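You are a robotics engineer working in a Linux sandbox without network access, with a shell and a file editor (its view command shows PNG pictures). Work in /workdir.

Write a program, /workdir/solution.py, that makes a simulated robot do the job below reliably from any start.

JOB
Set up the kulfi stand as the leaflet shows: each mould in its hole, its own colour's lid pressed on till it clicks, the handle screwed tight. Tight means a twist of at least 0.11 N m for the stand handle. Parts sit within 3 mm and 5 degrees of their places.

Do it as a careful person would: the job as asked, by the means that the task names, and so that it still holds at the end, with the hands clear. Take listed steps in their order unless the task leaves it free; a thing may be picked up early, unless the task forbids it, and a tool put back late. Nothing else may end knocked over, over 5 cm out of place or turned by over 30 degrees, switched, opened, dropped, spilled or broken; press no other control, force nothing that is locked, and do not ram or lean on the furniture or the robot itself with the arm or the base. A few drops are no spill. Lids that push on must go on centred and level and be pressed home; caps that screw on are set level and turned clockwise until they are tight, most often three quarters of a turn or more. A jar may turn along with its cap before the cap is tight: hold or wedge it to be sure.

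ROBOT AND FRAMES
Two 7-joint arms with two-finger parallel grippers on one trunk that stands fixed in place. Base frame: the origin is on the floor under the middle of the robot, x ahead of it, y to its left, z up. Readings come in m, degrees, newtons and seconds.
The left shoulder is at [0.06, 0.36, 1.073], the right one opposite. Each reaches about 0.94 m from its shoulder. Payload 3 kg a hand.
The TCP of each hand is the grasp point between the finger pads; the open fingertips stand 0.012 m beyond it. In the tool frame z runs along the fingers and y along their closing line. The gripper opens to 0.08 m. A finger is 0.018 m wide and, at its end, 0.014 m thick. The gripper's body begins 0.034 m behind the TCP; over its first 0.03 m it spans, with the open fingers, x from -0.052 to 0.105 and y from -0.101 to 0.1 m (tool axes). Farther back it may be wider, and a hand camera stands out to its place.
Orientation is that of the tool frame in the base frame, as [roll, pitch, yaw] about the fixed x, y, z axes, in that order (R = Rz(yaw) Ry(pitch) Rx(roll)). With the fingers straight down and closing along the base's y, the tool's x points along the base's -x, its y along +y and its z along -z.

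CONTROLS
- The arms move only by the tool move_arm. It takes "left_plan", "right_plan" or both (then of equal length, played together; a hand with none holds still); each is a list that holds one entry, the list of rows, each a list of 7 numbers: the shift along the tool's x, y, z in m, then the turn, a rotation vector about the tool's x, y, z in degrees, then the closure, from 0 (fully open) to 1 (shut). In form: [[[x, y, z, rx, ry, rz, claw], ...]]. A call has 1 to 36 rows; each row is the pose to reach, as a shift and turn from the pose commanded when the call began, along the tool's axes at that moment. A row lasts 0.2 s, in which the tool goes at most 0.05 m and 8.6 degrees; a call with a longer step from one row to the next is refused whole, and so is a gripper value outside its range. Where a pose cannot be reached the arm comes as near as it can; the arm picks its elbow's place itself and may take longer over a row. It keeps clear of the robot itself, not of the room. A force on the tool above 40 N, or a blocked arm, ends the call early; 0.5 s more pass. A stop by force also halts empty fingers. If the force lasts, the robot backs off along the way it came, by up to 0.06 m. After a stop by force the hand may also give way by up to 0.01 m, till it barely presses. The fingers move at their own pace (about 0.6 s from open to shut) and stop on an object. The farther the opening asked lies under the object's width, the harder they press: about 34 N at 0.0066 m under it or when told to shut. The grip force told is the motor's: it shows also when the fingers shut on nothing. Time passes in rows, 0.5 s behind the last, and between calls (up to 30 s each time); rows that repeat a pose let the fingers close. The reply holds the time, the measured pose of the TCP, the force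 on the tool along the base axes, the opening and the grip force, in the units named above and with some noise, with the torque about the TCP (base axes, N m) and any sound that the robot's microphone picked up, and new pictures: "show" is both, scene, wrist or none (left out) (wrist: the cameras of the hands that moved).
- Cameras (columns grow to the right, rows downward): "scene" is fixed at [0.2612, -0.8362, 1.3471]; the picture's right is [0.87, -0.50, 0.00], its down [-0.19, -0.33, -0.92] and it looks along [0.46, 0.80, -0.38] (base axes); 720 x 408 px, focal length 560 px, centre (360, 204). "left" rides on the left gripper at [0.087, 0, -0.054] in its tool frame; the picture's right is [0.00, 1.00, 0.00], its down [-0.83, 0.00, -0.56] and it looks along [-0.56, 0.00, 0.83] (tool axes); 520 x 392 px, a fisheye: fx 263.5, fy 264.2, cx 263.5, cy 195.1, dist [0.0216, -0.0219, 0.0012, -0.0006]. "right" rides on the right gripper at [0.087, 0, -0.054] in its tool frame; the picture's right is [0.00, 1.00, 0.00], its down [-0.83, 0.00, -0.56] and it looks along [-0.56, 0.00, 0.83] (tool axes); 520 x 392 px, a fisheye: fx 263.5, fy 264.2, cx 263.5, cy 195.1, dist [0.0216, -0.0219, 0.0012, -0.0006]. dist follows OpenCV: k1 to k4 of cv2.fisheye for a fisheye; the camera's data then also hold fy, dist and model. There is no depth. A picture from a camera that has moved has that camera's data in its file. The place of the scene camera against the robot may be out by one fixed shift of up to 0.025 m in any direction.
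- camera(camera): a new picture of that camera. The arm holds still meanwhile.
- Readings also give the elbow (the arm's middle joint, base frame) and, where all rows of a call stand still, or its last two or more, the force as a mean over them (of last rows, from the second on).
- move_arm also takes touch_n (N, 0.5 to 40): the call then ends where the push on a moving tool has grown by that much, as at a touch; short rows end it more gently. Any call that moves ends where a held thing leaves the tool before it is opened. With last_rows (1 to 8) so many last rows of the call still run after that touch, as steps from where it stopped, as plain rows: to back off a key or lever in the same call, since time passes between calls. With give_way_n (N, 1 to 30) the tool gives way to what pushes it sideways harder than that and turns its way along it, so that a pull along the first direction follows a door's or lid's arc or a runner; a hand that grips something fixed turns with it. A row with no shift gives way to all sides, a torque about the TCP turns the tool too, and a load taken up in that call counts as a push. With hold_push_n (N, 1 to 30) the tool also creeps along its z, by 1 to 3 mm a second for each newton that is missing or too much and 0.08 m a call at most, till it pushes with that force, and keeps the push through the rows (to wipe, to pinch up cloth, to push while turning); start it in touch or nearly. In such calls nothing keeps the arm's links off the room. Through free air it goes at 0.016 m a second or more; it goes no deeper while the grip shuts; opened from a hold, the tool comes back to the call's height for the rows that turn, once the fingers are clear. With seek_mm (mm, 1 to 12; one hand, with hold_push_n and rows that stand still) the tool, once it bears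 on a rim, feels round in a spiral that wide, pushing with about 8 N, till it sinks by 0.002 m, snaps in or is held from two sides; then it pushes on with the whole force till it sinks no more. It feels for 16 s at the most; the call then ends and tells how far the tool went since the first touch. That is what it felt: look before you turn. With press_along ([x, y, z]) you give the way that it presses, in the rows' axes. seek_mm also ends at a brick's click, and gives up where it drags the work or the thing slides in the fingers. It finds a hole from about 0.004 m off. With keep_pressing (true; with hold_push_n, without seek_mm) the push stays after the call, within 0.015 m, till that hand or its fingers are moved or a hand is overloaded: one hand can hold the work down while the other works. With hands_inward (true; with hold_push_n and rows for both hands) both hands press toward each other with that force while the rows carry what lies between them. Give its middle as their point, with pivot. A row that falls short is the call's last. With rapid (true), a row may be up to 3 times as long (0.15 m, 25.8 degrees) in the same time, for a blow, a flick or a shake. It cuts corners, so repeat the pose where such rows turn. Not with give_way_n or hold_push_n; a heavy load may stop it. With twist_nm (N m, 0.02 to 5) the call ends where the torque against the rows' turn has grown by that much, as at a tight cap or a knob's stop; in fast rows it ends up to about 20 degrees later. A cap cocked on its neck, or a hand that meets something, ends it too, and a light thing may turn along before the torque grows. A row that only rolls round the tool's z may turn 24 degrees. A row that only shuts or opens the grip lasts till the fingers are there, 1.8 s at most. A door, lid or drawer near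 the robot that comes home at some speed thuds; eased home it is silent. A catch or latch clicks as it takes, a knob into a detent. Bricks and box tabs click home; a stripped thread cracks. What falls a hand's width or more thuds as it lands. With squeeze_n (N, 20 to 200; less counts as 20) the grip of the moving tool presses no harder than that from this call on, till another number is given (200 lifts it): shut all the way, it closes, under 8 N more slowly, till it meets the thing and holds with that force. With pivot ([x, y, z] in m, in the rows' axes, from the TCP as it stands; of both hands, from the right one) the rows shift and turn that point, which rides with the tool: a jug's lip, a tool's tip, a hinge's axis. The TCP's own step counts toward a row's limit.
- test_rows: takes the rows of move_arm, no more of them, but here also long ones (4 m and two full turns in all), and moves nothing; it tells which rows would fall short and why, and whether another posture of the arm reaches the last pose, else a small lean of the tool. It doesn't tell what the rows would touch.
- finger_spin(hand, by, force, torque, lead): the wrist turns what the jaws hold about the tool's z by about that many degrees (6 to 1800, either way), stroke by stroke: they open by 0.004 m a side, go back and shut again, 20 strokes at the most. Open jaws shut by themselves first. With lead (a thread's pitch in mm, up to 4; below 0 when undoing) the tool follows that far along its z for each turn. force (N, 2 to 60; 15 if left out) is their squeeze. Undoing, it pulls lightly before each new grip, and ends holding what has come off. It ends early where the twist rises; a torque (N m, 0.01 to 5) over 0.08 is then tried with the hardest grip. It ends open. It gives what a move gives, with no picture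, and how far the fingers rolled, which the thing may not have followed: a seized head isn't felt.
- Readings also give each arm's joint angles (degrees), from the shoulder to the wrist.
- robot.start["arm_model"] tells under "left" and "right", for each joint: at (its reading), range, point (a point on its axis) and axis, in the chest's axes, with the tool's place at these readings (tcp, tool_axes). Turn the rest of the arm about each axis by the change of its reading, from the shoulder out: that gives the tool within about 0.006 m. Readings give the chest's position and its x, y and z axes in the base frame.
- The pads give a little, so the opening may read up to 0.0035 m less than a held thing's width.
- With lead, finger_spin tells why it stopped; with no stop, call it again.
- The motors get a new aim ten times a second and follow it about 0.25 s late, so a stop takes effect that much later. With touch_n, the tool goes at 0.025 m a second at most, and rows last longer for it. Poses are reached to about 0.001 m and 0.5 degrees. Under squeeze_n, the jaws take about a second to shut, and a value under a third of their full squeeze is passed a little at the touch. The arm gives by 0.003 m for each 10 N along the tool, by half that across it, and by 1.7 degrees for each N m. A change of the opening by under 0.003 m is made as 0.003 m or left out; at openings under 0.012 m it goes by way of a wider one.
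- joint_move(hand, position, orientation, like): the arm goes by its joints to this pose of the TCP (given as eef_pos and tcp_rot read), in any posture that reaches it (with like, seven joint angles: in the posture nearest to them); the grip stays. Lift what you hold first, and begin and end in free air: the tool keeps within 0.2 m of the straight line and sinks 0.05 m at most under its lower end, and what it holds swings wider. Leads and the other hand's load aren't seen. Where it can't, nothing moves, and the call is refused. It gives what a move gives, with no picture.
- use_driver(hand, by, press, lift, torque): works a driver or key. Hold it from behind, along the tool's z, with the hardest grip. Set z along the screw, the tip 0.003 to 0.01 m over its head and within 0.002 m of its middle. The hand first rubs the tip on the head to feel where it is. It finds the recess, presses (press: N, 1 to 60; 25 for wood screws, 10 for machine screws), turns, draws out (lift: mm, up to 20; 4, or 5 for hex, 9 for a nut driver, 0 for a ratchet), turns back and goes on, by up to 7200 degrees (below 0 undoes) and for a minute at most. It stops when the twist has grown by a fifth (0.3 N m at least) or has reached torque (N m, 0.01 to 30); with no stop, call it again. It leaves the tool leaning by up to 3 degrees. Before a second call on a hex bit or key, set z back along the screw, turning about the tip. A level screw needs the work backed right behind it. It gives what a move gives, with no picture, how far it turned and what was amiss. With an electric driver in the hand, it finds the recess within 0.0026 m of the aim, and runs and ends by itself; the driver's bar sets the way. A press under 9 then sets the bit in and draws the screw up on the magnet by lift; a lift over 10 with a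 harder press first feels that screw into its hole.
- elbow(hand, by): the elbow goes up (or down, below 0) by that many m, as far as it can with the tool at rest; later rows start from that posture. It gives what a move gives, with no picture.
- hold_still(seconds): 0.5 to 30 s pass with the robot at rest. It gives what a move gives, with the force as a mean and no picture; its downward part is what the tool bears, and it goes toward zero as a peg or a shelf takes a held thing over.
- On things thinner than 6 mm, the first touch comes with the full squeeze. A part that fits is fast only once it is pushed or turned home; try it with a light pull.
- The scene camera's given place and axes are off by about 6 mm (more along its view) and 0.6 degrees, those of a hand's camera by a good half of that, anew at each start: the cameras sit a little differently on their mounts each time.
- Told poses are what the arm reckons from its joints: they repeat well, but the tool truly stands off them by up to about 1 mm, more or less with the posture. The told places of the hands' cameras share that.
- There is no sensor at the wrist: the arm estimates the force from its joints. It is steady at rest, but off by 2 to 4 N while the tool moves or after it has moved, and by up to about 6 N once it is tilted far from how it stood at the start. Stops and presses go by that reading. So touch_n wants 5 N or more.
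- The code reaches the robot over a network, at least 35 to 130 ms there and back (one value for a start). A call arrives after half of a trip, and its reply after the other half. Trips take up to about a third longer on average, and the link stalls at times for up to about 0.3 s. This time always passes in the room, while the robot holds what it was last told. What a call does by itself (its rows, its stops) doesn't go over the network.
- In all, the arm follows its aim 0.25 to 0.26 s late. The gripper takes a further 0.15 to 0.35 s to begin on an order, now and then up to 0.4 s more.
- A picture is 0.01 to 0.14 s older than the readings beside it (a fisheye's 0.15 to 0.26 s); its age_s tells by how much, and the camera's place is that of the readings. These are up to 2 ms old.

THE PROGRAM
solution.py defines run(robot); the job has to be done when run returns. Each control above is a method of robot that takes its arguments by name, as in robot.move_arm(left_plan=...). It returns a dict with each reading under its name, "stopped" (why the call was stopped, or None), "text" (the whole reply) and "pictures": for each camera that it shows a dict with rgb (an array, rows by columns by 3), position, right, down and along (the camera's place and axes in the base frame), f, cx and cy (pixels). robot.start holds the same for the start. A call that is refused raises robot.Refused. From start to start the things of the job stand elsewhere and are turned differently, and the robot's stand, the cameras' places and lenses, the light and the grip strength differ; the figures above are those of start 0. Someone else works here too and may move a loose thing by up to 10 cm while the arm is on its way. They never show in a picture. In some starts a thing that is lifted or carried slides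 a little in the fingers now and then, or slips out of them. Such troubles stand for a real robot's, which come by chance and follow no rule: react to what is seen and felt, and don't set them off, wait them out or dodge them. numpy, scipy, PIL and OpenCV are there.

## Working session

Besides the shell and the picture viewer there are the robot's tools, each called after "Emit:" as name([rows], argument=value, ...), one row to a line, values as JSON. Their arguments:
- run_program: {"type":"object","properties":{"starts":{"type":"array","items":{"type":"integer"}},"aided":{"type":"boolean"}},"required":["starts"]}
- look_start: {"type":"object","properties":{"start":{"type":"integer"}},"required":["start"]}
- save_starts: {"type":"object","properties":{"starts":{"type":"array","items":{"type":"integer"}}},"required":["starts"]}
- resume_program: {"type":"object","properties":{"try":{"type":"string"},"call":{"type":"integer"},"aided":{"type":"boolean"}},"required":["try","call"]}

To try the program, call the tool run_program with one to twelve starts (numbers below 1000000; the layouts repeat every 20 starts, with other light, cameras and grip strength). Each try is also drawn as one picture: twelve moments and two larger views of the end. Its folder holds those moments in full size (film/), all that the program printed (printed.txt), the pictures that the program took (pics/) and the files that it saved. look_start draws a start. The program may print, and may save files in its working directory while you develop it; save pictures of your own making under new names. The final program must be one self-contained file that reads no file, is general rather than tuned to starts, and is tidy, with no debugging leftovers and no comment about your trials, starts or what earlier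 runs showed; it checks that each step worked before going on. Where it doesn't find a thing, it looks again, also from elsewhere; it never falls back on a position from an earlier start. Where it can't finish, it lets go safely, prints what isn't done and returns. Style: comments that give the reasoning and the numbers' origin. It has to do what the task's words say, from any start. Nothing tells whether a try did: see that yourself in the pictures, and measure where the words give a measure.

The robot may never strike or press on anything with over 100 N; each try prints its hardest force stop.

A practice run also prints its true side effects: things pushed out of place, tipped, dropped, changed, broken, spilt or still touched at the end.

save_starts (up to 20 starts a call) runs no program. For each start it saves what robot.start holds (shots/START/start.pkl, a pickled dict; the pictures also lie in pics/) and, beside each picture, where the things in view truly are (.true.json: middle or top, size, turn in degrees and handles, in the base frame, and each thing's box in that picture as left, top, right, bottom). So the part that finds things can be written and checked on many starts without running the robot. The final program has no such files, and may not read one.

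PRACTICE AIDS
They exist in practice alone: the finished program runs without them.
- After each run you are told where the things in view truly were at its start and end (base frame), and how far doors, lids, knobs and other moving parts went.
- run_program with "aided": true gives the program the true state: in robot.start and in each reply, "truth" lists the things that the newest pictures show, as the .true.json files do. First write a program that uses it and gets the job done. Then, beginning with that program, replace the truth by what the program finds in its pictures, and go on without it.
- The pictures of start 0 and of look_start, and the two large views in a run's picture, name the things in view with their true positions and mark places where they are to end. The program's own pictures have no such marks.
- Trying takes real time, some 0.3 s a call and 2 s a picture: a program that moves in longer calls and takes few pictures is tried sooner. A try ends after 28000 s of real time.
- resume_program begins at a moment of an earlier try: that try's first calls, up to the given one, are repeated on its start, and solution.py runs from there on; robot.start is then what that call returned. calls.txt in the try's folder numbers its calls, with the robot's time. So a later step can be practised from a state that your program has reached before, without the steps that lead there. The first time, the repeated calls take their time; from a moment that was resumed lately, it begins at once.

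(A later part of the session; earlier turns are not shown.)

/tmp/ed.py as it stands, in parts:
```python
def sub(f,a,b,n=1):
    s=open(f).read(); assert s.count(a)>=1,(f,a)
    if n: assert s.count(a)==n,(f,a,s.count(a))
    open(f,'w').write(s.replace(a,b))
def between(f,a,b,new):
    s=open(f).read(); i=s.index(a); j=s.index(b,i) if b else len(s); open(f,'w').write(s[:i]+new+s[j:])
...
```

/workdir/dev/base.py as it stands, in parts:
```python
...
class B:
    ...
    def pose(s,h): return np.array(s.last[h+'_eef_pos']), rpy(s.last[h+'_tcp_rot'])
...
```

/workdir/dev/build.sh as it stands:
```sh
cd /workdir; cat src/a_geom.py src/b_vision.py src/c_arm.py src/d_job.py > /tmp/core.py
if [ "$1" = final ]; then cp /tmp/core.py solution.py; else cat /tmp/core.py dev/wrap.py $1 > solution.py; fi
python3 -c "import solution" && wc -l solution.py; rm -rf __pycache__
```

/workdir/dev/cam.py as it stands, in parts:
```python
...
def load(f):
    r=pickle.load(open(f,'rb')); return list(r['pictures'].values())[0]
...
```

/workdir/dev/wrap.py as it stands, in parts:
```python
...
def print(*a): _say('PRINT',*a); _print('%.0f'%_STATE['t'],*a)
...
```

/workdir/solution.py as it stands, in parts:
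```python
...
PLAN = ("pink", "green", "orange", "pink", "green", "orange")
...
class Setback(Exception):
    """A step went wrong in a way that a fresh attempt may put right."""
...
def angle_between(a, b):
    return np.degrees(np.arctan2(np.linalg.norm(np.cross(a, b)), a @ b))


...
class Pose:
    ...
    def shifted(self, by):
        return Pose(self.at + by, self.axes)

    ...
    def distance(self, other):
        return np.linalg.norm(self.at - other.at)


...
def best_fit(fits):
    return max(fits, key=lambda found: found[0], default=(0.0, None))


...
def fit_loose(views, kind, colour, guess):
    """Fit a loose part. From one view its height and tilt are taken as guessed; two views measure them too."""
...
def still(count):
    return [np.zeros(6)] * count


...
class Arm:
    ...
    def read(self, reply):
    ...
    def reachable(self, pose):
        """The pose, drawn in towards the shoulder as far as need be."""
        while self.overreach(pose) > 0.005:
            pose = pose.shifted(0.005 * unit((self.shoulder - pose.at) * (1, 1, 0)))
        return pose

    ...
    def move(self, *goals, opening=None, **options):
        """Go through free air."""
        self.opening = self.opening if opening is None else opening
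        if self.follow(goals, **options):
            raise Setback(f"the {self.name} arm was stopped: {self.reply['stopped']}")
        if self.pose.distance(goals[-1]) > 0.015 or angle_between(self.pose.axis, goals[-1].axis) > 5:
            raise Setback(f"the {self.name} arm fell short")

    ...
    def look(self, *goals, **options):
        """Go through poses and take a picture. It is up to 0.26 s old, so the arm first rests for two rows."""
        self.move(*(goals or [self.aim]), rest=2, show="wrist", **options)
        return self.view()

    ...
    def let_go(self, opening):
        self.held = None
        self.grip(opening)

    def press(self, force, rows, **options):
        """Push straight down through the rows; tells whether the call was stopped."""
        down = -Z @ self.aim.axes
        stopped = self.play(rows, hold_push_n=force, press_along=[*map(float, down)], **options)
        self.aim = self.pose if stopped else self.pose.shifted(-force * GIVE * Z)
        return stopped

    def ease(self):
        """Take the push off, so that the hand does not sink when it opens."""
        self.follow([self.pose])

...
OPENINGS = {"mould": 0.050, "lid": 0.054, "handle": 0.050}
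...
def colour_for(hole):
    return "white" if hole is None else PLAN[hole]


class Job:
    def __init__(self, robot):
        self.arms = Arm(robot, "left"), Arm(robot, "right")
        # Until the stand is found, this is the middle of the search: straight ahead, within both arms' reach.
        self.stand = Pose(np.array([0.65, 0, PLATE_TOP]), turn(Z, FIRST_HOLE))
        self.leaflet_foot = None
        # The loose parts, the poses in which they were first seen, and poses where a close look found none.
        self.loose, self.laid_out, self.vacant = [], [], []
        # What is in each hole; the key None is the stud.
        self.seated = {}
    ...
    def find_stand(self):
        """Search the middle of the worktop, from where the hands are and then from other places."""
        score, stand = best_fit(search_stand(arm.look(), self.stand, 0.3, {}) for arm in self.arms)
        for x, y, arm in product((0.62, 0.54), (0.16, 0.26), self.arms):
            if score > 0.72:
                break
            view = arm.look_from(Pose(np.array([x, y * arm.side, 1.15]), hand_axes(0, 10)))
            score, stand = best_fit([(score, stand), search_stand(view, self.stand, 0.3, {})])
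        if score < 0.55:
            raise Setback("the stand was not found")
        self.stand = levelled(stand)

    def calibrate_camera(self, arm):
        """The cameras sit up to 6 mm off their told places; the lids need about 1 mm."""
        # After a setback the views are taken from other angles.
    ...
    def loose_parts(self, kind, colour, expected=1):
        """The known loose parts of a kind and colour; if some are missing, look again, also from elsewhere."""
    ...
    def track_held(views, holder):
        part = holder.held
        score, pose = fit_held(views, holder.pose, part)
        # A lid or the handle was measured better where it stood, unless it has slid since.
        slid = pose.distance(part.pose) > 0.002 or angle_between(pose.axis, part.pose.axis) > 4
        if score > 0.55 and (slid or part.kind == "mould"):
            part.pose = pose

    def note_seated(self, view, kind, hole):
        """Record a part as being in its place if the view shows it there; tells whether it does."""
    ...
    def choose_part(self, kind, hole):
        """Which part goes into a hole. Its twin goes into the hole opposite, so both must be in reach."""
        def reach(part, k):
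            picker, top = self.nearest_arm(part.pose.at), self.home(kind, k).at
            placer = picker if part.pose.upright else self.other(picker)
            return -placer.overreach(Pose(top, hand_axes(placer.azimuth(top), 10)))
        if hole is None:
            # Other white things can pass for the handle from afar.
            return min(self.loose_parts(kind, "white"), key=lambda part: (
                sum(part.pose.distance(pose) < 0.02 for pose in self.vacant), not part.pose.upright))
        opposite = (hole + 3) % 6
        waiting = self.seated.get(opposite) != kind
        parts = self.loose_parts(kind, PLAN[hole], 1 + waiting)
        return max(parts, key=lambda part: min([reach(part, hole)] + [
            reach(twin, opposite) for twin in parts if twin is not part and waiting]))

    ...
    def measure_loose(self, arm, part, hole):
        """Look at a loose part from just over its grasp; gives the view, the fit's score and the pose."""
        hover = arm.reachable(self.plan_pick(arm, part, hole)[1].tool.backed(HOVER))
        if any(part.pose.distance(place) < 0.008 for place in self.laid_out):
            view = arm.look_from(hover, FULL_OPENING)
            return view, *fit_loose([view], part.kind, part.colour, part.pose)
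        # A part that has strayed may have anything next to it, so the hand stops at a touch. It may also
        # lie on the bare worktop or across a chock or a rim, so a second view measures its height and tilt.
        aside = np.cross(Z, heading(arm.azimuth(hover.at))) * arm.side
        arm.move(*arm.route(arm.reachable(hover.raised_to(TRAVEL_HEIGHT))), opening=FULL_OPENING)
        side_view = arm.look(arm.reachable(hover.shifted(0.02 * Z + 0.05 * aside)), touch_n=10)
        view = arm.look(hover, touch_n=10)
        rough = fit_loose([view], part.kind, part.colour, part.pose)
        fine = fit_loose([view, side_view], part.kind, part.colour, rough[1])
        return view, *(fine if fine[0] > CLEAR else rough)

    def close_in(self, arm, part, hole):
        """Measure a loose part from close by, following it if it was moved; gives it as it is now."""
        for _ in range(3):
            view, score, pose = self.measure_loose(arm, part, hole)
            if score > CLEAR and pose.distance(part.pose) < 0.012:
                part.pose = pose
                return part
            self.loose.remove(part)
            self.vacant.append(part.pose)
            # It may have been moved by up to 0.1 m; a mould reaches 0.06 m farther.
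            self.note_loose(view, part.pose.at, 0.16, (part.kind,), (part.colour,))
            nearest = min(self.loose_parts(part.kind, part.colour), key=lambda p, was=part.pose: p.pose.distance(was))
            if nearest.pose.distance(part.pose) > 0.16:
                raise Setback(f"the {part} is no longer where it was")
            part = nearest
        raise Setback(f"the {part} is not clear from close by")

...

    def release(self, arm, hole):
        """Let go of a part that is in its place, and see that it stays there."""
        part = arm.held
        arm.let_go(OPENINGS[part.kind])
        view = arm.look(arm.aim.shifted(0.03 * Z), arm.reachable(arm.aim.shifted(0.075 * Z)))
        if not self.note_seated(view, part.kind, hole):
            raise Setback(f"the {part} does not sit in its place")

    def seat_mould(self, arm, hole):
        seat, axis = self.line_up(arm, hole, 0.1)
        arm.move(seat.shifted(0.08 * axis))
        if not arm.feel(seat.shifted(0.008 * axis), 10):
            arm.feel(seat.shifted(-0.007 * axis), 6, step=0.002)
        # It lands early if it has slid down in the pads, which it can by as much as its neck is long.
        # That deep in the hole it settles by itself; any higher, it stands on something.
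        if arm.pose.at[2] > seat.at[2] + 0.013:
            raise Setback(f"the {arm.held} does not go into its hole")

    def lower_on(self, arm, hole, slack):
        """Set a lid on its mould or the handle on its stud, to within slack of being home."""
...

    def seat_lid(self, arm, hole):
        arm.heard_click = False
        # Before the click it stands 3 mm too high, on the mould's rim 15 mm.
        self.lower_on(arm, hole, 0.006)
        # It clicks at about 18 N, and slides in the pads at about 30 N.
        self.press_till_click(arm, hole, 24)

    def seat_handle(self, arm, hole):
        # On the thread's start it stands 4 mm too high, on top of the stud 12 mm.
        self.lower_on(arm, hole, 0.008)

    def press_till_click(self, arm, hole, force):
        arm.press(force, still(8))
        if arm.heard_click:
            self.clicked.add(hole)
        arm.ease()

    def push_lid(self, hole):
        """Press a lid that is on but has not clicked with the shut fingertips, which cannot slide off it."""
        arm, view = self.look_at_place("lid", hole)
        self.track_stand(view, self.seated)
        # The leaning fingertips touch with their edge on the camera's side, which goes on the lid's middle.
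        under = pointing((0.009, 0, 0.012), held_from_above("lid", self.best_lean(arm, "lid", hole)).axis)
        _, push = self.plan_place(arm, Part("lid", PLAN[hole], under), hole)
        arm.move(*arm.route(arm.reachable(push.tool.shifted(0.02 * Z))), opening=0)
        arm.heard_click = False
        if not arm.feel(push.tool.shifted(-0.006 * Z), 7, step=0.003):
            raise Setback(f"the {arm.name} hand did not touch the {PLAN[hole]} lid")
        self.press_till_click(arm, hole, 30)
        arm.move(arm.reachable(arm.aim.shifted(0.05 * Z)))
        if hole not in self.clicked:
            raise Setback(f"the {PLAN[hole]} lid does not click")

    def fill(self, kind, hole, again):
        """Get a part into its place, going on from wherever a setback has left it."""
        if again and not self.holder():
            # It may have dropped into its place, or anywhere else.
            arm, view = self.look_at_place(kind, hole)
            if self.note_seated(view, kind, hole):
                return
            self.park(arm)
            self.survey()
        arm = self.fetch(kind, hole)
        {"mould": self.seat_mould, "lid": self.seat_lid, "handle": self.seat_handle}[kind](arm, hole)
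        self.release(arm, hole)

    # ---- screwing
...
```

```bash
cd /workdir && cat src/b_vision.py; cat dev/wrap.py; cat /tmp/ed.py; cat dev/inject2.py dev/inject.py
```

```text
# ------------------------------------------------------------------------------------ vision

class View:
    """A hand camera's picture, with the pose of the tool and the shapes of the hand that are in the way."""

    def __init__(self, picture, tool, screens, mount_error=ORIGIN):
        self.picture, self.tool, self.screens = picture, tool, screens
        self.told = Pose(np.array(picture["position"]),
                         np.column_stack([picture[k] for k in ("right", "down", "along")]))
        self.camera, self.calibrated = self.told @ mount_error, mount_error is not ORIGIN
        self.focal = np.array([picture["f"], picture["fy"]])
        self.centre = np.array([picture["cx"], picture["cy"]])
        self.maps = {}

    @property
    def eye(self):
        return self.camera.at

    def pixels(self, points):
        """OpenCV's fisheye model."""
        p = self.camera.local(points)
        r = np.hypot(p[..., 0], p[..., 1]) + 1e-12
        t = np.arctan2(r, p[..., 2])
        bent = t * np.polyval([*self.picture["dist"][::-1], 1], np.minimum(t, 1.5) ** 2)
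        return self.centre + self.focal * p[..., :2] * (bent / r)[..., None]

    def shows(self, points, screens=()):
        # The picture is black beyond about one focal length from its centre.
        uv = self.pixels(points)
        shown = ((uv > 3) & (uv < np.array(self.picture["rgb"].shape[1::-1]) - 4)).all(-1)
        shown &= np.linalg.norm(uv - self.centre, axis=-1) < 0.96 * self.focal[0]
        for shape, pose in (*self.screens, *screens):
            shown &= ~pierces(shape, pose, self.eye, points, upto=1)
        return shown

    def sample(self, image, points):
        uv = self.pixels(points).astype(np.float32)
        return cv2.remap(image, uv[..., 0], uv[..., 1], cv2.INTER_LINEAR)

    @cached_property
    def smooth(self):
        return cv2.GaussianBlur(self.picture["rgb"].astype(np.float32), (0, 0), 0.7)

    @cached_property
    def brightness(self):
        return self.smooth.max(-1) + 15

    def strength(self, colour):
        """How much of a colour each pixel has. Being linear in the light, it keeps blurred edges in place."""
        if colour not in self.maps:
            r, g, b = np.moveaxis(self.smooth, -1, 0)
            chroma = (r - (g + b) / 2) + 0.866j * (g - b)
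            if colour == "white":
                value = (r + g + b) / 3 - abs(chroma)
            else:
                chroma = chroma * np.exp(-1j * np.radians(HUES[colour]))
                value = np.maximum(chroma.real - abs(chroma.imag), 0)
            self.maps[colour] = value.astype(np.float32)
        return self.maps[colour]

    def likeness(self, colour):
        """From 0 to 1, how surely each pixel has the colour, in light or shade."""
        if colour == "white":
            return np.clip(self.strength(colour) / 140, 0, 1)
        # The granite is a dull orange, so the orange parts (saturation over 0.6) get a higher bar.
        least = 0.40 if colour == "orange" else 0.15
        return np.clip((self.strength(colour) / self.brightness - least) / 0.12, 0, 1)


def silhouette(shape, pose, eye):
    """Points on a shape's outline as seen from the eye, and the outward direction at each."""
    e = pose.local(eye)
    points, tangents = [], []
    for s0, s1, r0, r1 in shape:
        for s, r in ((s0, r0), (s1, r1)):
            out = heading(np.linspace(0, 360, int(r * 3000), endpoint=False))
            points.append(r * out + s * Z)
            tangents.append(np.cross(Z, out))
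        slope = (r1 - r0) / (s1 - s0)
        graze = (r0 + slope * (e[2] - s0)) / (np.hypot(e[0], e[1]) + 1e-9)
        if abs(graze) < 1:
            s = np.arange(s0 + 0.001, s1, 0.002)[:, None]
            for side in (-1, 1):
                out = heading(bearing(e) + side * np.degrees(np.arccos(graze)))
                points.append((r0 + slope * (s - s0)) * out + s * Z)
                tangents.append(np.tile(Z + slope * out, (len(s), 1)))
    # Of all these rims and flanks, the outline is what has the shape on one side only.
    points = pose.world(np.vstack(points))
    normals = unit(np.cross(np.vstack(tangents) @ pose.axes.T, points - eye))
    ahead, behind = (pierces(shape, pose, eye, points + k * normals) for k in (0.0002, -0.0002))
    normals[ahead] *= -1
    return points[ahead != behind], normals[ahead != behind]


def circle(pose, radius, eye, count):
    out = heading(np.linspace(0, 360, count, endpoint=False)) @ pose.axes.T
    points = pose.at + radius * out
    normals = unit(np.cross(np.cross(pose.axis, out), points - eye))
    return points, normals * np.sign((normals * out).sum(-1))[:, None]


def hole_pose(stand, hole, height=0.0):
    """The pose that far over a hole's middle; hole None is the stud in the middle of the plate."""
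    return stand @ ORIGIN.shifted(height * Z + (0 if hole is None else HOLE_RING * heading(60 * hole)))


def levelled(stand):
    """A fit lets the stand's height and tilt give a little; they are known, and must not drift from fit to fit."""
    return Pose(np.r_[stand.at[:2], PLATE_TOP], turn(Z, bearing(stand.axes[:, 0])))


def seated_solids(stand, seated):
    return {hole: (SEATED_SHAPES[kind], hole_pose(stand, hole, SEATED_TOP[kind])) for hole, kind in seated.items()}


def find_edges(view, colour, points, normals, span):
    """Search across an outline, span pixels each way, for the step down from the thing's colour.

    Gives the step's offset, a weight for its clearness and the size of a pixel there.
    """
    pixel = np.linalg.norm(points - view.eye, axis=-1) / view.focal[0]
    if not len(points):
        return pixel, pixel, pixel
    steps = np.arange(-span - 2, span + 2.01, 0.25)
    lines = points[:, None] + (pixel[:, None] * steps)[..., None] * normals[:, None]
    # A wide search would catch on shadows, which the likeness hardly shows.
    image = 60 * view.likeness(colour) if span > 14 else view.strength(colour)
    fall = -4 * gaussian_filter1d(view.sample(image, lines), 3, axis=1, order=1, mode="nearest")
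    peak = np.zeros(fall.shape, bool)
    peak[:, 1:-1] = (fall[:, 1:-1] >= fall[:, :-2]) & (fall[:, 1:-1] > fall[:, 2:])
    score = np.where(peak & (abs(steps) <= span), fall * np.exp(-0.5 * (steps / span) ** 2), 0)
    best = np.clip(score.argmax(1), 1, len(steps) - 2)
    before, top, after = (fall[np.arange(len(points)), best + k] for k in (-1, 0, 1))
    offset = steps[best] + 0.25 * np.clip(0.5 * (after - before) / (2 * top - before - after + 1e-9), -1, 1)
    # Grain makes slopes of up to 1.5 grey levels a pixel.
    weight = np.where(score.max(1) > 0, np.clip((top - 1.5) / 6, 0, 1), 0)
    return offset * pixel, weight, pixel


def part_outline(view, shape, colour, screens=()):
    """The visible outline of one part as a function of its pose, in the form that fit() takes."""
    def outline(pose):
        points, normals = silhouette(shape, pose, view.eye)
        shown = view.shows(points, screens)
        return [(view, colour, points[shown], normals[shown])]
    return outline


def stand_outline(view, seated, screens=()):
    """The same for the stand: its rim, its empty holes and the parts that are in it."""
    def outline(pose):
        solids = seated_solids(pose, seated)
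        rings = [circle(pose, PLATE_RADIUS, view.eye, 120)]
        for hole in set(range(6)) - set(seated):
            points, normals = circle(hole_pose(pose, hole), HOLE_RADIUS, view.eye, 45)
            rings.append((points, -normals))
        points, normals = (np.vstack(column) for column in zip(*rings))
        shown = view.shows(points, (*screens, *solids.values()))
        pieces = [(view, "white", points[shown], normals[shown])]
        for hole in set(seated) - {None}:
            others = [solid for k, solid in solids.items() if k != hole]
            pieces += part_outline(view, solids[hole][0], PLAN[hole], (*screens, *others))(solids[hole][1])
        return pieces
    return outline


def joined(outlines):
    return lambda pose: [piece for outline in outlines for piece in outline(pose)]


def measure(pieces, span):
    """For all pieces of an outline: points, normals, and what find_edges gives for them."""
    found = [(*piece[2:], *find_edges(*piece, span)) for piece in pieces]
    return (np.concatenate(column) for column in zip(*found))


def agreement(pieces, within=0.001):
    """The share of an outline that has an edge in the picture within a small distance or 1.5 pixels."""
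    _, _, offsets, weights, pixel = measure(pieces, 4)
    if len(offsets) < 20:
        return 0.0
    return float(np.mean((weights > 0.2) & (abs(offsets) < np.maximum(within, 1.5 * pixel))))


def motion_rows(points, normals, about):
    """How far a small shift and turn carries each point along its normal."""
    return np.hstack([normals, np.cross(points - about, normals)])


def robust_step(rows, offsets, weights, scale, prior_rows, prior_offsets):
    """Least squares that gives up on edges lying more than a few times scale from the rest."""
    step = np.zeros(rows.shape[1])
    for soften in (4, 2, 1, 1):
        w = weights / (1 + ((rows @ step - offsets) / (soften * scale)) ** 2) ** 2 / (2 * scale) ** 2
        step = np.linalg.solve((rows.T * w) @ rows + prior_rows.T @ prior_rows,
                               (rows.T * w) @ offsets + prior_rows.T @ prior_offsets)
    return step


def fit(outline, guess, leeway, frame=ORIGIN.axes, spans=(12, 8, 4, 3, 2)):
    """Pull an outline onto the picture's edges; gives the agreement and the pose.

    leeway is how far the guess may be off along and about the three axes of frame.
    """
    prior = np.kron(np.eye(2), frame.T) / np.r_[leeway[:3], np.radians(leeway[3:])][:, None]
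    pose, moved = guess, np.zeros(6)
    for span in spans:
        points, normals, offsets, weights, pixel = measure(outline(pose), span)
        step = robust_step(motion_rows(points, normals, pose.at), offsets, weights, pixel * max(0.7, span / 4),
                           prior, -prior @ moved)
        pose, moved = pose.nudged(step), moved + step
    return agreement(outline(pose)), pose


def best_fit(fits):
    return max(fits, key=lambda found: found[0], default=(0.0, None))


def calibrate(views, stand):
    """Find how a hand's camera sits on its mount from views of the empty stand at different hand angles.

    The unknowns are the mount's error (6), the stand's pose (6) and the arm's own error in each
    view (3). Gives the worst agreement, the mount's error and the stand's pose.
    """
    leeway = np.r_[[0.004] * 3, np.radians([0.4] * 3), 0.02, 0.02, 0.0003, np.radians([0.05, 0.05, 10]),
                   [0.0004] * (3 * len(views))]
    error, stand, moved = ORIGIN, levelled(stand), np.zeros(len(leeway))
    for span in (14, 10, 6, 4, 2, 2):
        blocks, scores = [], []
        for k, view in enumerate(views):
            own = slice(12 + 3 * k, 15 + 3 * k)
            view.camera = view.told @ error
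            pieces = stand_outline(view, {})(stand.shifted(moved[own]))
            points, normals, *edges = measure(pieces, span)
            rows = np.zeros((len(points), len(leeway)))
            rows[:, :6] = -motion_rows(view.camera.local(points), normals @ view.camera.axes, 0)
            rows[:, 6:12] = motion_rows(points, normals, stand.at)
            rows[:, own] = normals
            blocks.append((rows, *edges))
            scores.append(agreement(pieces))
        rows, offsets, weights, pixel = (np.concatenate(column) for column in zip(*blocks))
        step = robust_step(rows, offsets, weights, pixel * max(0.7, span / 4), np.diag(1 / leeway), -moved / leeway)
        error, stand, moved = error @ ORIGIN.nudged(step[:6]), stand.nudged(step[6:12]), moved + step
    return min(scores), error, stand


CELL = 0.002


def grid(centre, half):
    steps = np.arange(-round(half / CELL), round(half / CELL) + 1) * CELL
    return centre + steps[:, None, None] * X + steps[None, :, None] * Y


def footprint(shape, pose, half):
    """Which cells of a grid round the origin a shape covers when seen from straight above."""
    return pierces(shape, pose, 100 * Z, grid(np.zeros(3), half))


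def spots(view, likeness, centre, half, footprints, least, most):
    """Where one of the footprints matches the picture laid onto the level plane through centre.

    Gives the best few as (place, index of the footprint). The match is the likeness inside the
    footprint less that in a band 4 to 10 mm outside it.
    """
    cells = grid(centre, half)
    plane = view.sample(likeness, cells)
    scores = []
    for inside in footprints:
        away = cv2.distanceTransform((~inside).astype(np.uint8), cv2.DIST_L2, 3)
        band = (away >= 2) & (away <= 5)
        scores.append(cv2.filter2D(plane, -1, (inside / inside.sum() - band / band.sum()).astype(np.float32)))
    score, which = np.max(scores, axis=0), np.argmax(scores, axis=0)
    peaks = np.argwhere((score >= cv2.dilate(score, np.ones((15, 15), np.uint8))) & (score > least))
    return [(cells[p], which[p]) for p in sorted(map(tuple, peaks), key=lambda p: -score[p])[:most]]


# The stand only slides and turns, but a camera that is not yet calibrated also sees it higher or lower.
STAND_LEEWAY = (0.01, 0.01, 0.0003, 0.05, 0.05, 10)
UNCALIBRATED_LEEWAY = (0.01, 0.01, 0.004, 0.4, 0.4, 10)


def search_stand(view, near, half, seated, screens=()):
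    """Search for the stand round a pose, turned by less than half the angle between two holes."""
    poses = [Pose(np.zeros(3), turn(Z, by) @ near.axes) for by in range(-30, 30, 5)]
    footprints = [footprint(STAND_SHAPE, ORIGIN, 0.1) for _ in poses]
    for plate, pose in zip(footprints, poses):
        for hole in set(range(6)) - set(seated):
            plate &= ~footprint(((-0.01, 0, HOLE_RADIUS, HOLE_RADIUS),), hole_pose(pose, hole), 0.1)
    likeness = np.max([view.likeness(colour) for colour in ("white", *(HUES if seated else ()))], axis=0)
    outline = stand_outline(view, seated, screens)
    leeway = STAND_LEEWAY if view.calibrated else UNCALIBRATED_LEEWAY
    return best_fit(fit(outline, poses[k].shifted(at), leeway)
                    for at, k in spots(view, likeness, near.at, half, footprints, 0.1, 6))


# A part that is in plain view stands out along three quarters of its outline or more.
CLEAR = 0.66


def stands_out(pieces):
    """The share of an outline that has the part's colour 3 mm inside it and not 3 mm outside."""
    (view, colour, points, normals), = pieces
    if len(points) < 20:
        return 0.0
    inside, outside = view.sample(view.likeness(colour), points + np.multiply.outer((-0.003, 0.003), normals))
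    bar = 0.65 * max(np.median(inside), 0.6)
    return float(np.mean((inside > bar) & (outside < bar)))


def fit_loose(views, kind, colour, guess):
    """Fit a loose part. From one view its height and tilt are taken as guessed; two views measure them too."""
    # A standing handle's white foot is lost against its white holder, so only the knob is fitted.
    knob = kind == "handle" and guess.upright
    outlines = [part_outline(view, KNOB_SHAPE if knob else SHAPES[kind], colour) for view in views]
    leeway = (0.01, 0.01, 0.0002, 0.3, 0.3, 10) if len(views) == 1 else (0.01, 0.01, 0.005, 5, 5, 10)
    edges, pose = fit(joined(outlines), guess, leeway, spans=(12, 8, 6, 4, 3, 2))
    score = min(stands_out(outline(pose)) for outline in outlines)
    if kind != "handle":
        return score, pose
    # There are other white things about, but only the handle is white all along its stem, which
    # in shade is still 0.4 times as bright as the knob. The test ends short of the foot's dark socket.
    line = pose.world(np.linspace(0, -0.058, 15)[None, :, None] * Z)
    knob_white, *stem_white = views[0].sample(views[0].strength(colour), line)[0]
    return min(score, edges) * (min(stem_white) > 0.35 * knob_white), pose


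def search_loose(view, kind, colour, centre, half):
    """The loose parts of one kind and colour that the view shows round a place, best first."""
    found = []
    for slope, top, middle in POSTURES[kind]:
        axes = [turn(Z, yaw) @ turn(Y, -slope) @ X for yaw in range(0, 360 if slope < 90 else 1, 15)]
        poses = [pointing(middle * axis, axis) for axis in axes]
        footprints = [footprint(SHAPES[kind], pose, 0.062) for pose in poses]
        level = np.r_[centre[:2], TRAY_FLOOR + top - poses[0].at[2]]
        fits = [fit_loose([view], kind, colour, poses[k].shifted(at))
                for at, k in spots(view, view.likeness(colour), level, half, footprints, 0.2, 12)]
        found += [pose for score, pose in sorted(fits, key=lambda f: -f[0]) if score > CLEAR]
    if kind == "lid":
        # From above, the wide end of a mould looks much like a lid.
        moulds = search_loose(view, "mould", colour, centre, half + 0.04)
        found = [pose for pose in found if all(gap(SHAPES["mould"], mould, pose.at) > 0.01 for mould in moulds)]
    return found


def fit_held(views, tool, part):
    """Find how a part sits in a hand; gives the agreement and its pose in tool axes.

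    Between flat pads it can slide and pitch, and rock a little; it turns about the TCP as it does.
    """
    outlines = joined([part_outline(view, part.shape, part.colour) for view in views])
    rock = 4 if part.kind == "mould" else 1
    leeway = (0.004, 0.001, 0.004, rock, 6, rock)

    def outline(pose):
        return outlines(pose @ part.pose)
    score, pose = fit(outline, tool, leeway, tool.axes)
    # One fit reaches over about 5 mm and 10 degrees, so others start farther off, in two rings.
    for shift, pitch in ((0.009, 18), (0.017, 34)):
        slides = [Pose(np.array([x, 0, z]), turn(Y, by))
                  for x, z, by in product((0, -shift, shift), (0, 0.009), (0, -pitch, pitch))]
        slid = best_fit(fit(outline, tool @ slide, leeway, tool.axes, (28, 18, 12, 8, 4, 3, 2)) for slide in slides)
        # Starting afresh from the better fit frees it from the pull of its first guess.
        score, pose = fit(outline, slid[1] if slid[0] > score + 0.04 else pose, leeway, tool.axes, (6, 4, 3, 2))
        if score > 0.6:
            break
    return score, tool.inverse() @ pose @ part.pose




# ======================= development logging (not part of the final program)
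import sys as _sys, pickle as _pickle, traceback as _tb, functools as _ft
_LOG=[]; _TXT=[]; _STATE={'t':0,'truth':None,'calls':0}
def _r(v,k=1e3,n=1): return np.round(np.asarray(v)*k,n).tolist()
def _say(*a): _TXT.append('%6.1f #%d '%(_STATE['t'],_STATE['calls'])+' '.join(map(str,a)))
def _who():
    f=_sys._getframe(2); n=[]
    while f:
        if type(f.f_locals.get('self')).__name__=='Job' and f.f_code.co_name not in('work','attempt','w','<lambda>','fill','fetch'): n.append(f.f_code.co_name)
        f=f.f_back
    return '/'.join(n[::-1])
_NAMES={'mould':'%s kulfi mould','lid':'%s mould lid'}
def _true(kind,colour,at):
    T=[t for t in _STATE['truth'] or [] if t['name']==(_NAMES[kind]%colour if kind in _NAMES else {'handle':'stand handle','stand':'kulfi stand'}[kind])]
    return min(T,key=lambda t:np.linalg.norm(np.array(t['centre'])-at)) if T else None
def _err(kind,colour,pose):
    c=pose.backed({'mould':.044,'lid':.0085,'handle':.0375,'stand':.035}[kind]).at; t=_true(kind,colour,c)
    return '' if t is None else 'err %s tilt %.1f/%s'%(_r(c-t['centre']),angle_between(pose.axis,Z),t.get('tilt'))
class _Robot:
    def __init__(s,r): s._r=r; s.start=r.start; s.Refused=r.Refused
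    def __getattr__(s,name):
        def call(**kw):
            rep=getattr(s._r,name)(**kw); _STATE['calls']+=1; _STATE['t']=rep.get('time',_STATE['t']); _STATE['truth']=rep.get('truth')
            h='left' if 'left_plan' in kw or kw.get('hand')=='left' else 'right'
            extra=[l for l in rep['text'].split('\n') if l.strip() and not l.startswith(('left_','right_','chest','time','pictures'))]
            extra=[l for l in extra if "joints allow" not in l]; o={k:v for k,v in kw.items() if k not in('left_plan','right_plan','show','press_along')}
            if h+'_eef_pos' in rep: _say('   ',h[0],_who(),len(kw.get(h+'_plan',[[]])[0]),o or '',_r(rep[h+'_eef_pos']),rep[h+'_tcp_rot'],'w',rep[h+'_grip_width'],'F',rep[h+'_ft_force'],'T',rep[h+'_ft_torque'][2],'q',_r(rep[h+'_joint angles'],1,0),*[e[:150] for e in extra])
            return rep
        return call
def _patch(cls,name,after):
    f=getattr(cls,name)
    def w(self,*a,**k):
        r=f(self,*a,**k); after(self,r,None,*a,**k); return r
    setattr(cls,name,w)
def _view(self,v,pre):
    pic={k:(cv2.imencode('.png',x)[1] if k=='rgb' else x) for k,x in v.picture.items()}; J=_STATE['job']; P=lambda p:None if p is None else (p.at,p.axes)
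    _LOG.append(dict(who=_who(),call=_STATE['calls'],hand=self.name,pic=pic,tool=P(v.tool),width=self.width,mount=P(self.mount_error),truth=_STATE['truth'],stand=P(J.stand),seated=dict(J.seated),
        held={a.name:(a.held.kind,a.held.colour,P(a.held.pose),P(a.pose)) for a in J.arms if a.held},loose=[(p.kind,p.colour,P(p.pose)) for p in J.loose]))
    _say('VIEW',len(_LOG)-1,self.name,_who())
_patch(Arm,'view',_view)
def _follow(self,r,pre,goals,**k):
    _TXT[-1]+=' miss %s'%_r(self.pose.at-goals[-1].at)
_patch(Arm,'follow',_follow)
_fit=fit
def fit(*a,**k):
    r=_fit(*a,**k); _STATE['fit']=r; return r
_patch(Job,'track_stand',lambda s,r,p,*a:_say('STAND q %.2f moved %.1f'%(_STATE['fit'][0],r*1e3),_err('stand','',s.stand),'yaw %.1f'%bearing(s.stand.axes[:,0])))
_fit_held=fit_held
def fit_held(*a):
    r=_fit_held(*a); _STATE['held']=r; return r
_th=Job.track_held
def _held(views,h):
    pre=h.held.pose; _th(views,h); q,loc=_STATE['held']
    _say('HELD',h.held.kind,'q %.2f'%q,'change',_r(loc.at-pre.at),_r(np.cross(pre.axis,loc.axis),57.3),'| fit',_err(h.held.kind,h.held.colour,h.pose@loc),'| prior',_err(h.held.kind,h.held.colour,h.pose@pre),'' if h.held.pose is not pre else 'kept')
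Job.track_held=staticmethod(_held)
_patch(Job,'note_seated',lambda s,r,p,v,kind,hole:_say('SEATED',hole,kind,r,'q %.2f'%_STATE['fit'][0],_r(_STATE['fit'][1].at-s.home(kind,hole).at)))
_patch(Job,'plan_pick',lambda s,r,p,arm,part,*a:_say('PICK',arm.name,part.kind,part.colour,'merit %.1f'%(r[0]*1e3),_r(Rotation.from_matrix(r[1].tool.axes@hand_axes(0,0).T).as_euler('ZYX',degrees=True),1,0),_r(part.pose.at),_r(part.pose.axis,1,2),_err(part.kind,part.colour,part.pose)))
_patch(Job,'plan_place',lambda s,r,p,arm,part,hole:part.colour and _say('PLACE',arm.name,part.kind,hole,'merit %.1f'%(r[0]*1e3),_r(Rotation.from_matrix(r[1].tool.axes@hand_axes(0,0).T).as_euler('ZYX',degrees=True),1,0),'tilt %.0f'%angle_between(r[1].part.axis,Z)))
_patch(Job,'calibrate_camera',lambda s,r,p,arm:_say('CAL',arm.name,_r(arm.mount_error.at),_r(Rotation.from_matrix(arm.mount_error.axes).as_rotvec(),57.3,2),_err('stand','',s.stand)))
_patch(Job,'survey',lambda s,r,p:_say('LOOSE',[(q.kind[0]+q.colour[0],_r(q.pose.at,1e3,0)) for q in s.loose]))
_init=Job.__init__
def _i(s,r): _init(s,r); _STATE['job']=s
Job.__init__=_i
_print=print
def print(*a): _say('PRINT',*a); _print('%.0f'%_STATE['t'],*a)
_run=run
def run(robot):
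    _STATE['truth']=robot.start.get('truth')
    try: _run(_Robot(robot))
    except Exception: _print(_tb.format_exc()[-700:]); _say(_tb.format_exc())
    finally:
        open('log.txt','w').write('\n'.join(_TXT)+'\n'); _pickle.dump(_LOG,open('views.pkl','wb'))
def sub(f,a,b,n=1):
    s=open(f).read(); assert s.count(a)>=1,(f,a)
    if n: assert s.count(a)==n,(f,a,s.count(a))
    open(f,'w').write(s.replace(a,b))
def between(f,a,b,new):
    s=open(f).read(); i=s.index(a); j=s.index(b,i) if b else len(s); open(f,'w').write(s[:i]+new+s[j:])
A,B,C,D=('/workdir/src/'+x+'.py' for x in('a_geom','b_vision','c_arm','d_job'))
W='/workdir/dev/wrap.py'

# ======================= development: deliberate faults, to practise the rarer recovery paths
_ptc=Job.press_till_click; _N={'weak':0,'place':0,'handle':0,'fold':0}
def _weak(self,arm,hole,force):
    if force==24 and hole in (0,3,1): print('INJECT weak press',hole); force=6
    _ptc(self,arm,hole,force)
Job.press_till_click=_weak
_pick=Job.pick
def _drop(arm):
    c=float(1-(arm.width+0.012)/FULL_OPENING); r=arm.robot
    r.move_arm(**{arm.name+'_plan':[[[0,0,0,0,0,0,c]]*2]},show='none'); r.move_arm(**{arm.name+'_plan':[[[0,0,0,0,0,0,1.0]]*2]},show='none')
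def _pk(self,arm,part,hole):
    _pick(self,arm,part,hole)
    if part.kind=='handle' and not _N['handle']:
        _N['handle']=1; print('INJECT',part)
        arm.move(arm.reachable(arm.aim.shifted(0.015*Z+0.03*unit((self.stand.at-arm.aim.at)*(1,1,0))))); _drop(arm)
    if part.kind=='lid' and hole==4 and not _N['fold']:
        _N['fold']=1; print('INJECT refold'); arm.move(arm.reachable(arm.aim.raised_to(TRAVEL_HEIGHT))); arm.refold(self.rest_pose(arm)); raise Setback('injected')
Job.pick=_pk

# ======================= development: deliberate drops, to practise the recovery
import zlib as _zlib
_pick=Job.pick; _INJ={}
def _drop(arm):
    c=float(1-(arm.width+0.012)/FULL_OPENING); r=arm.robot
    r.move_arm(**{arm.name+'_plan':[[[0,0,0,0,0,0,c]]*2]},show='none'); r.move_arm(**{arm.name+'_plan':[[[0,0,0,0,0,0,1.0]]*2]},show='none')
def _pk(self,arm,part,hole):
    _pick(self,arm,part,hole)
    if not _INJ:
        g=np.random.default_rng(_zlib.crc32(repr(arm.robot.start['left_eef_pos']).encode()))
        _INJ['plan']={('mould',int(g.integers(6))):g.choice(HEIGHTS),('lid',int(g.integers(6))):g.choice(HEIGHTS),('handle',None):g.choice(HEIGHTS)}
    h=_INJ['plan'].pop((part.kind,hole),None)
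    if h is not None:
        print('INJECT',part,hole,h)
        arm.move(arm.reachable(arm.aim.shifted((h-0.03)*Z+max(0,h-0.03)*unit((self.stand.at-arm.aim.at)*(1,1,0))*0.7))); _drop(arm)
Job.pick=_pk
HEIGHTS=[0.012,0.03,0.03,0.06]
```

```bash
cd /workdir && cp -r src /tmp/src_v4 && cat > /tmp/e20.py <<'EOF'
import sys; sys.path.insert(0,'/tmp')
from ed import *
# 1. click bookkeeping
between(D,'    def release(self, arm, hole):','    def seat_mould(','''    def back_out(self, arm, kind, hole):
        """Draw the open hand up from a part; tells whether the part is seen to stay in its place."""
        view = arm.look(arm.aim.shifted(0.03 * Z), arm.reachable(arm.aim.shifted(0.075 * Z)))
        return self.note_seated(view, kind, hole)

''')
between(D,'    def seat_lid(self, arm, hole):','    def push_lid(','''    def seat_lid(self, arm, hole):
        # Before the click it stands 3 mm too high, on the mould's rim 15 mm.
        self.lower_on(arm, hole, 0.006)
        # It clicks at about 18 N, and slides in the pads at about 30 N.
        arm.press(24, still(8))
        arm.ease()

    def seat_handle(self, arm, hole):
        # On the thread's start it stands 4 mm too high, on top of the stud 12 mm.
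        self.lower_on(arm, hole, 0.008)

''')
sub(D,'''        self.press_till_click(arm, hole, 30)
        arm.move(arm.reachable(arm.aim.shifted(0.05 * Z)))
        if hole not in self.clicked:
            raise Setback(f"the {PLAN[hole]} lid does not click")
''','''        arm.press(30, still(8))
        arm.ease()
        if not arm.heard_click:
            raise Setback(f"the {PLAN[hole]} lid does not click")
        self.clicked.add(hole)
        arm.move(arm.reachable(arm.aim.shifted(0.05 * Z)))
''')
sub(D,'''        {"mould": self.seat_mould, "lid": self.seat_lid, "handle": self.seat_handle}[kind](arm, hole)
        self.release(arm, hole)
''','''        arm.heard_click = False
        {"mould": self.seat_mould, "lid": self.seat_lid, "handle": self.seat_handle}[kind](arm, hole)
        arm.let_go(OPENINGS[kind])
        # A lid that is all but home may click only as the pads open.
        if kind == "lid" and arm.heard_click:
            self.clicked.add(hole)
        if not self.back_out(arm, kind, hole):
            raise Setback(f"the {colour_for(hole)} {kind} does not sit in its place")
''')
sub(D,'''        view = arm.look(arm.aim.shifted(0.03 * Z), arm.reachable(arm.aim.shifted(0.075 * Z)))
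        if not self.note_seated(view, "handle", None):
            del self.seated[None]
''','''        if not self.back_out(arm, "handle", None):
            del self.seated[None]
''')
# 2. confirming from close by
sub(B,'''# A part that is in plain view stands out along three quarters of its outline or more.
CLEAR = 0.66
''','''# A part in plain view stands out along three quarters of its outline or more, and under glare along
# half of it; an outline laid where there is no part reaches about a third. A search, which tries
# many places, asks for more than the check of one known place.
FOUND, CONFIRMED = 0.66, 0.45
''')
sub(B,'if score > CLEAR]','if score > FOUND]')
sub(D,'''        if any(part.pose.distance(place) < 0.008 for place in self.laid_out):
''','''        if count_near(part.pose, self.laid_out, 0.008) and not count_near(part.pose, self.vacant, 0.008):
''')
sub(D,'''        rough = fit_loose([view], part.kind, part.colour, part.pose)
        fine = fit_loose([view, side_view], part.kind, part.colour, rough[1])
        return view, *(fine if fine[0] > CLEAR else rough)
''','''        rough = best_fit(fit_loose([one], part.kind, part.colour, part.pose) for one in (view, side_view))
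        fine = fit_loose([view, side_view], part.kind, part.colour, rough[1])
        return view, *(fine if fine[0] > CONFIRMED else rough)
''')
sub(D,'if score > CLEAR and pose','if score > CONFIRMED and pose')
sub(D,'''            return min(self.loose_parts(kind, "white"), key=lambda part: (
                sum(part.pose.distance(pose) < 0.02 for pose in self.vacant), not part.pose.upright))
''','''            return min(self.loose_parts(kind, "white"),
                       key=lambda part: (count_near(part.pose, self.vacant, 0.02), not part.pose.upright))
''')
sub(D,'''class Job:
''','''def count_near(pose, poses, within):
    return sum(pose.distance(other) < within for other in poses)


class Job:
''')
# 3. blend
sub(D,'''        # A lid or the handle was measured better where it stood, unless it has slid since.
        slid = pose.distance(part.pose) > 0.002 or angle_between(pose.axis, part.pose.axis) > 4
        if score > 0.55 and (slid or part.kind == "mould"):
            part.pose = pose
''','''        if score < 0.55:
            return
        # A lid or the handle was measured just as well where it stood, so the mean counts unless it has slid.
        slid = pose.distance(part.pose) > 0.002 or angle_between(pose.axis, part.pose.axis) > 4
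        part.pose = pose if slid or part.kind == "mould" else part.pose.shifted((pose.at - part.pose.at) / 2)
''')
EOF
python3 /tmp/e20.py && sh dev/build.sh final && awk 'length>120{print FILENAME": "FNR": "length}' solution.py; python3 -m pyflakes solution.py 2>&1 | head; python3 -m pycodestyle --max-line-length=120 solution.py 2>&1 | head; grep -n CLEAR dev/*.py src/*.py; ls shots; ls shots/0 shots/0/pics
```

```text
1393 solution.py
python3.13: No module named pyflakes
python3.13: No module named pycodestyle
0
1
10
11
12
13
14
15
16
17
18
19
2
3
4
5
6
7
8
9
shots/0:
pics
start.pkl

shots/0/pics:
000_left.json
000_left.png
000_left.true.json
000_right.json
000_right.png
000_right.true.json
000_scene.json
000_scene.png
000_scene.true.json
```

```bash
cd /workdir && python3 - <<'EOF'
import json,glob
for s in (0,5):
    for c in ('scene','left','right'):
        T=json.load(open(f'shots/{s}/pics/000_{c}.true.json'))
        T=T if isinstance(T,list) else T.get('things',T)
        print(s,c,[(t['name'],t.get('box')) for t in T if 'leaf' in t['name'] or 'card' in t['name'] or 'instr' in t['name']])
print([t['name'] for t in T])
EOF
ls v | head -50; ls runs | tail -20
```

```text
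0 scene []
0 left []
0 right []
5 scene []
5 left []
5 right []
['kulfi stand', 'green kulfi mould', 'orange kulfi mould', 'pink kulfi mould', 'green kulfi mould', 'orange kulfi mould', 'pink kulfi mould', 'green mould lid', 'orange mould lid', 'pink mould lid', 'green mould lid', 'orange mould lid', 'pink mould lid', 'stand handle', 'grey tray', 'blue tray']
a.png
b.png
g0.png
g1.png
g2.png
g3.png
013_start207
013_start213
013_start216
013_start218
014_start300
014_start301
014_start302
014_start303
014_start304
014_start305
014_start306
014_start307
014_start308
014_start309
014_start310
014_start311
015_start200
015_start205
015_start213
015_start218
```

View /workdir/start0/pics/000_scene.png

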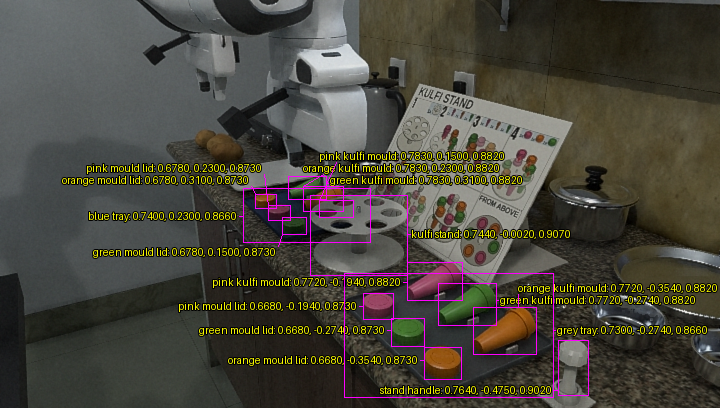

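```bash
cd /workdir && python3 - <<'EOF'
import pickle,json,numpy as np,cv2
tiles=[]
for s in range(20):
    st=pickle.load(open(f'shots/{s}/start.pkl','rb')); p=st['pictures']['scene']
    T=json.load(open(f'shots/{s}/pics/000_scene.true.json')); T=T if isinstance(T,list) else T.get('things',T)
    c=np.array([t for t in T if t['name']=='kulfi stand'][0]['centre'])
    # plane of the leaflet, roughly
    o=np.array([c[0]+0.115,c[1],0.86]); up=np.array([np.sin(np.radians(25)),0,np.cos(np.radians(25))])
    ys=np.linspace(0.05,-0.3,350); hs=np.linspace(0.2,0.0,200)
    P=o+ys[None,:,None]*np.array([0,1,0])+hs[:,None,None]*up
    d=P-np.array(p['position']); z=d@np.array(p['along'])
    u=p['cx']+p['f']*(d@np.array(p['right']))/z; v=p['cy']+p['f']*(d@np.array(p['down']))/z
    im=cv2.remap(p['rgb'],u.astype('f4'),v.astype('f4'),cv2.INTER_CUBIC).astype('f4')
    im=np.clip(im*220/np.percentile(im,97),0,255).astype('u1'); cv2.putText(im,str(s),(3,18),0,0.6,(255,255,0),2)
    tiles.append(im)
M=np.vstack([np.hstack(tiles[i:i+4]) for i in range(0,20,4)]); cv2.imwrite('v/a.png',M[...,::-1])
EOF
```

```text
(no output)
```

View /workdir/v/a.png

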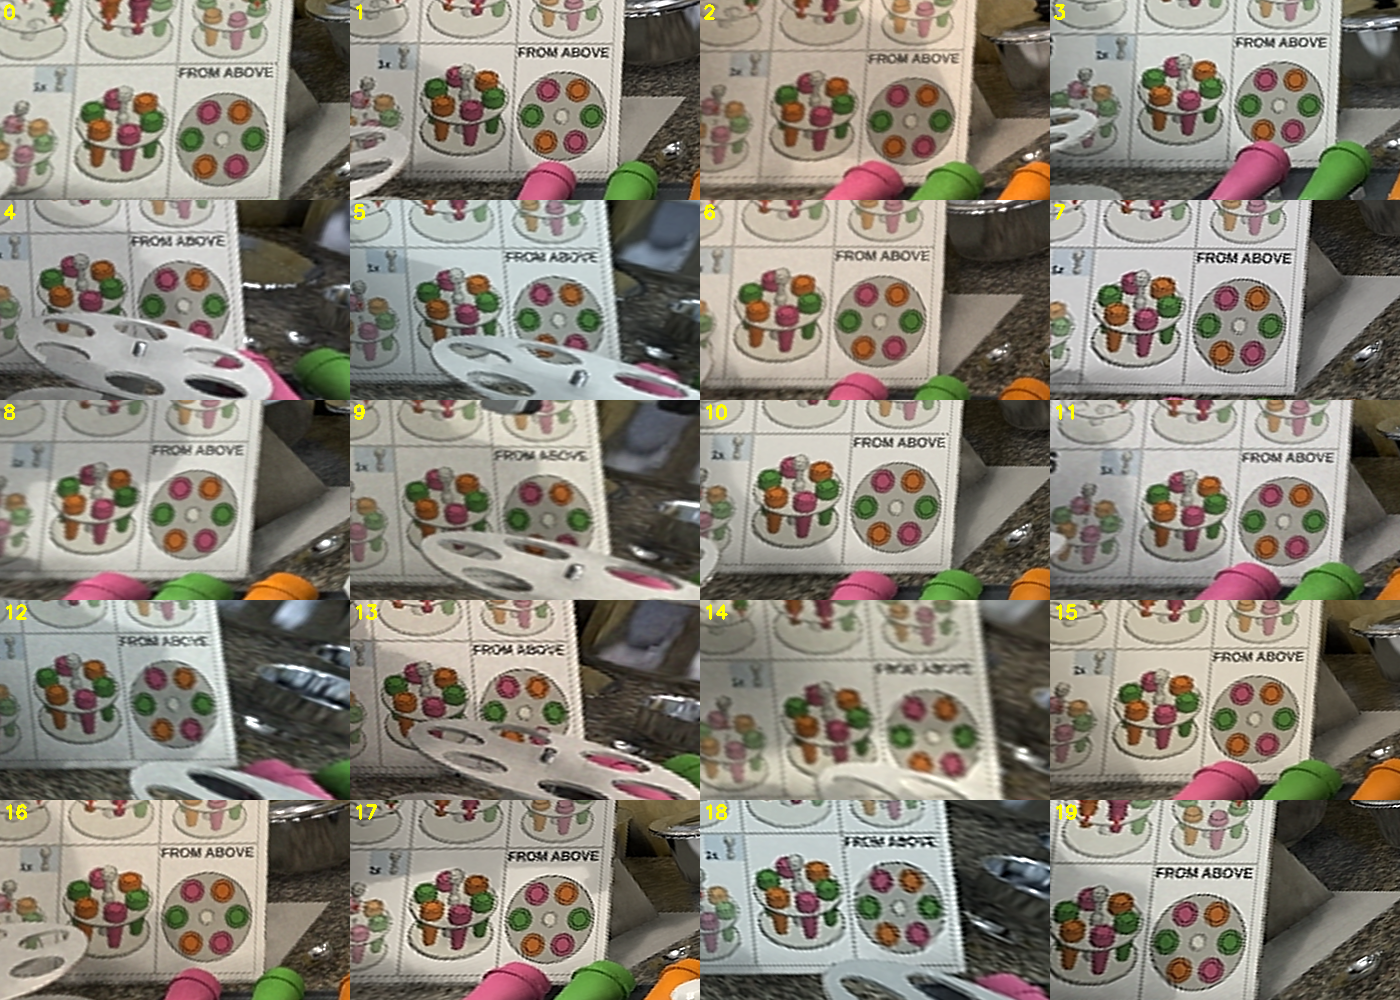

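```bash
cd /workdir && python3 - <<'EOF'
import ast,re,collections
src=open('solution.py').read(); t=ast.parse(src)
uses=collections.Counter(n.id for n in ast.walk(t) if isinstance(n,ast.Name) and isinstance(n.ctx,ast.Load))
attrs=collections.Counter(n.attr for n in ast.walk(t) if isinstance(n,ast.Attribute) and isinstance(n.ctx,ast.Load))
for n in ast.walk(t):
    if isinstance(n,(ast.FunctionDef,ast.ClassDef)) and not uses[n.name] and not attrs[n.name] and not n.name.startswith('__'): print('unused def',n.name)
    if isinstance(n,ast.Attribute) and isinstance(n.ctx,ast.Store) and not attrs[n.attr]: print('unused attr',n.attr)
    if isinstance(n,(ast.Import,ast.ImportFrom)):
        for a in n.names:
            if not uses[a.asname or a.name]: print('unused import',a.name)
    if isinstance(n,ast.FunctionDef):
        L={x.id for x in ast.walk(n) if isinstance(x,ast.Name) and isinstance(x.ctx,ast.Load)}
        S={x.id for x in ast.walk(n) if isinstance(x,ast.Name) and isinstance(x.ctx,ast.Store)}|{a.arg for a in n.args.args}
        if S-L-{'_','self'}: print('unused local',n.name,S-L)
for n in t.body:
    if isinstance(n,ast.Assign):
        for x in ast.walk(n.targets[0]):
            if isinstance(x,ast.Name) and not uses[x.id]: print('unused const',x.id)
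print(re.findall(r'.*\n\n\n\n+.*',src)[:5])
print([m for m in re.findall(r'.*\n.*\n.*\n# -----.*',src)])
EOF
sh dev/build.sh
```

```text
unused local search_stand {'plate', '_'}
unused def run
[]
['    """A step went wrong in a way that a fresh attempt may put right."""\n\n\n# ---------------------------------------------------------------------------------- geometry', '    return np.min(gaps, axis=0)\n\n\n# ------------------------------------------------------------------------------------ vision', '    return score, tool.inverse() @ pose @ part.pose\n\n\n# -------------------------------------------------------------------------------------- arms', '        self.aim = self.pose\n\n\n# ------------------------------------------------------------------------------------ grasps', '    return grasps\n\n\n# --------------------------------------------------------------------------------------- job']
1467 solution.py
```

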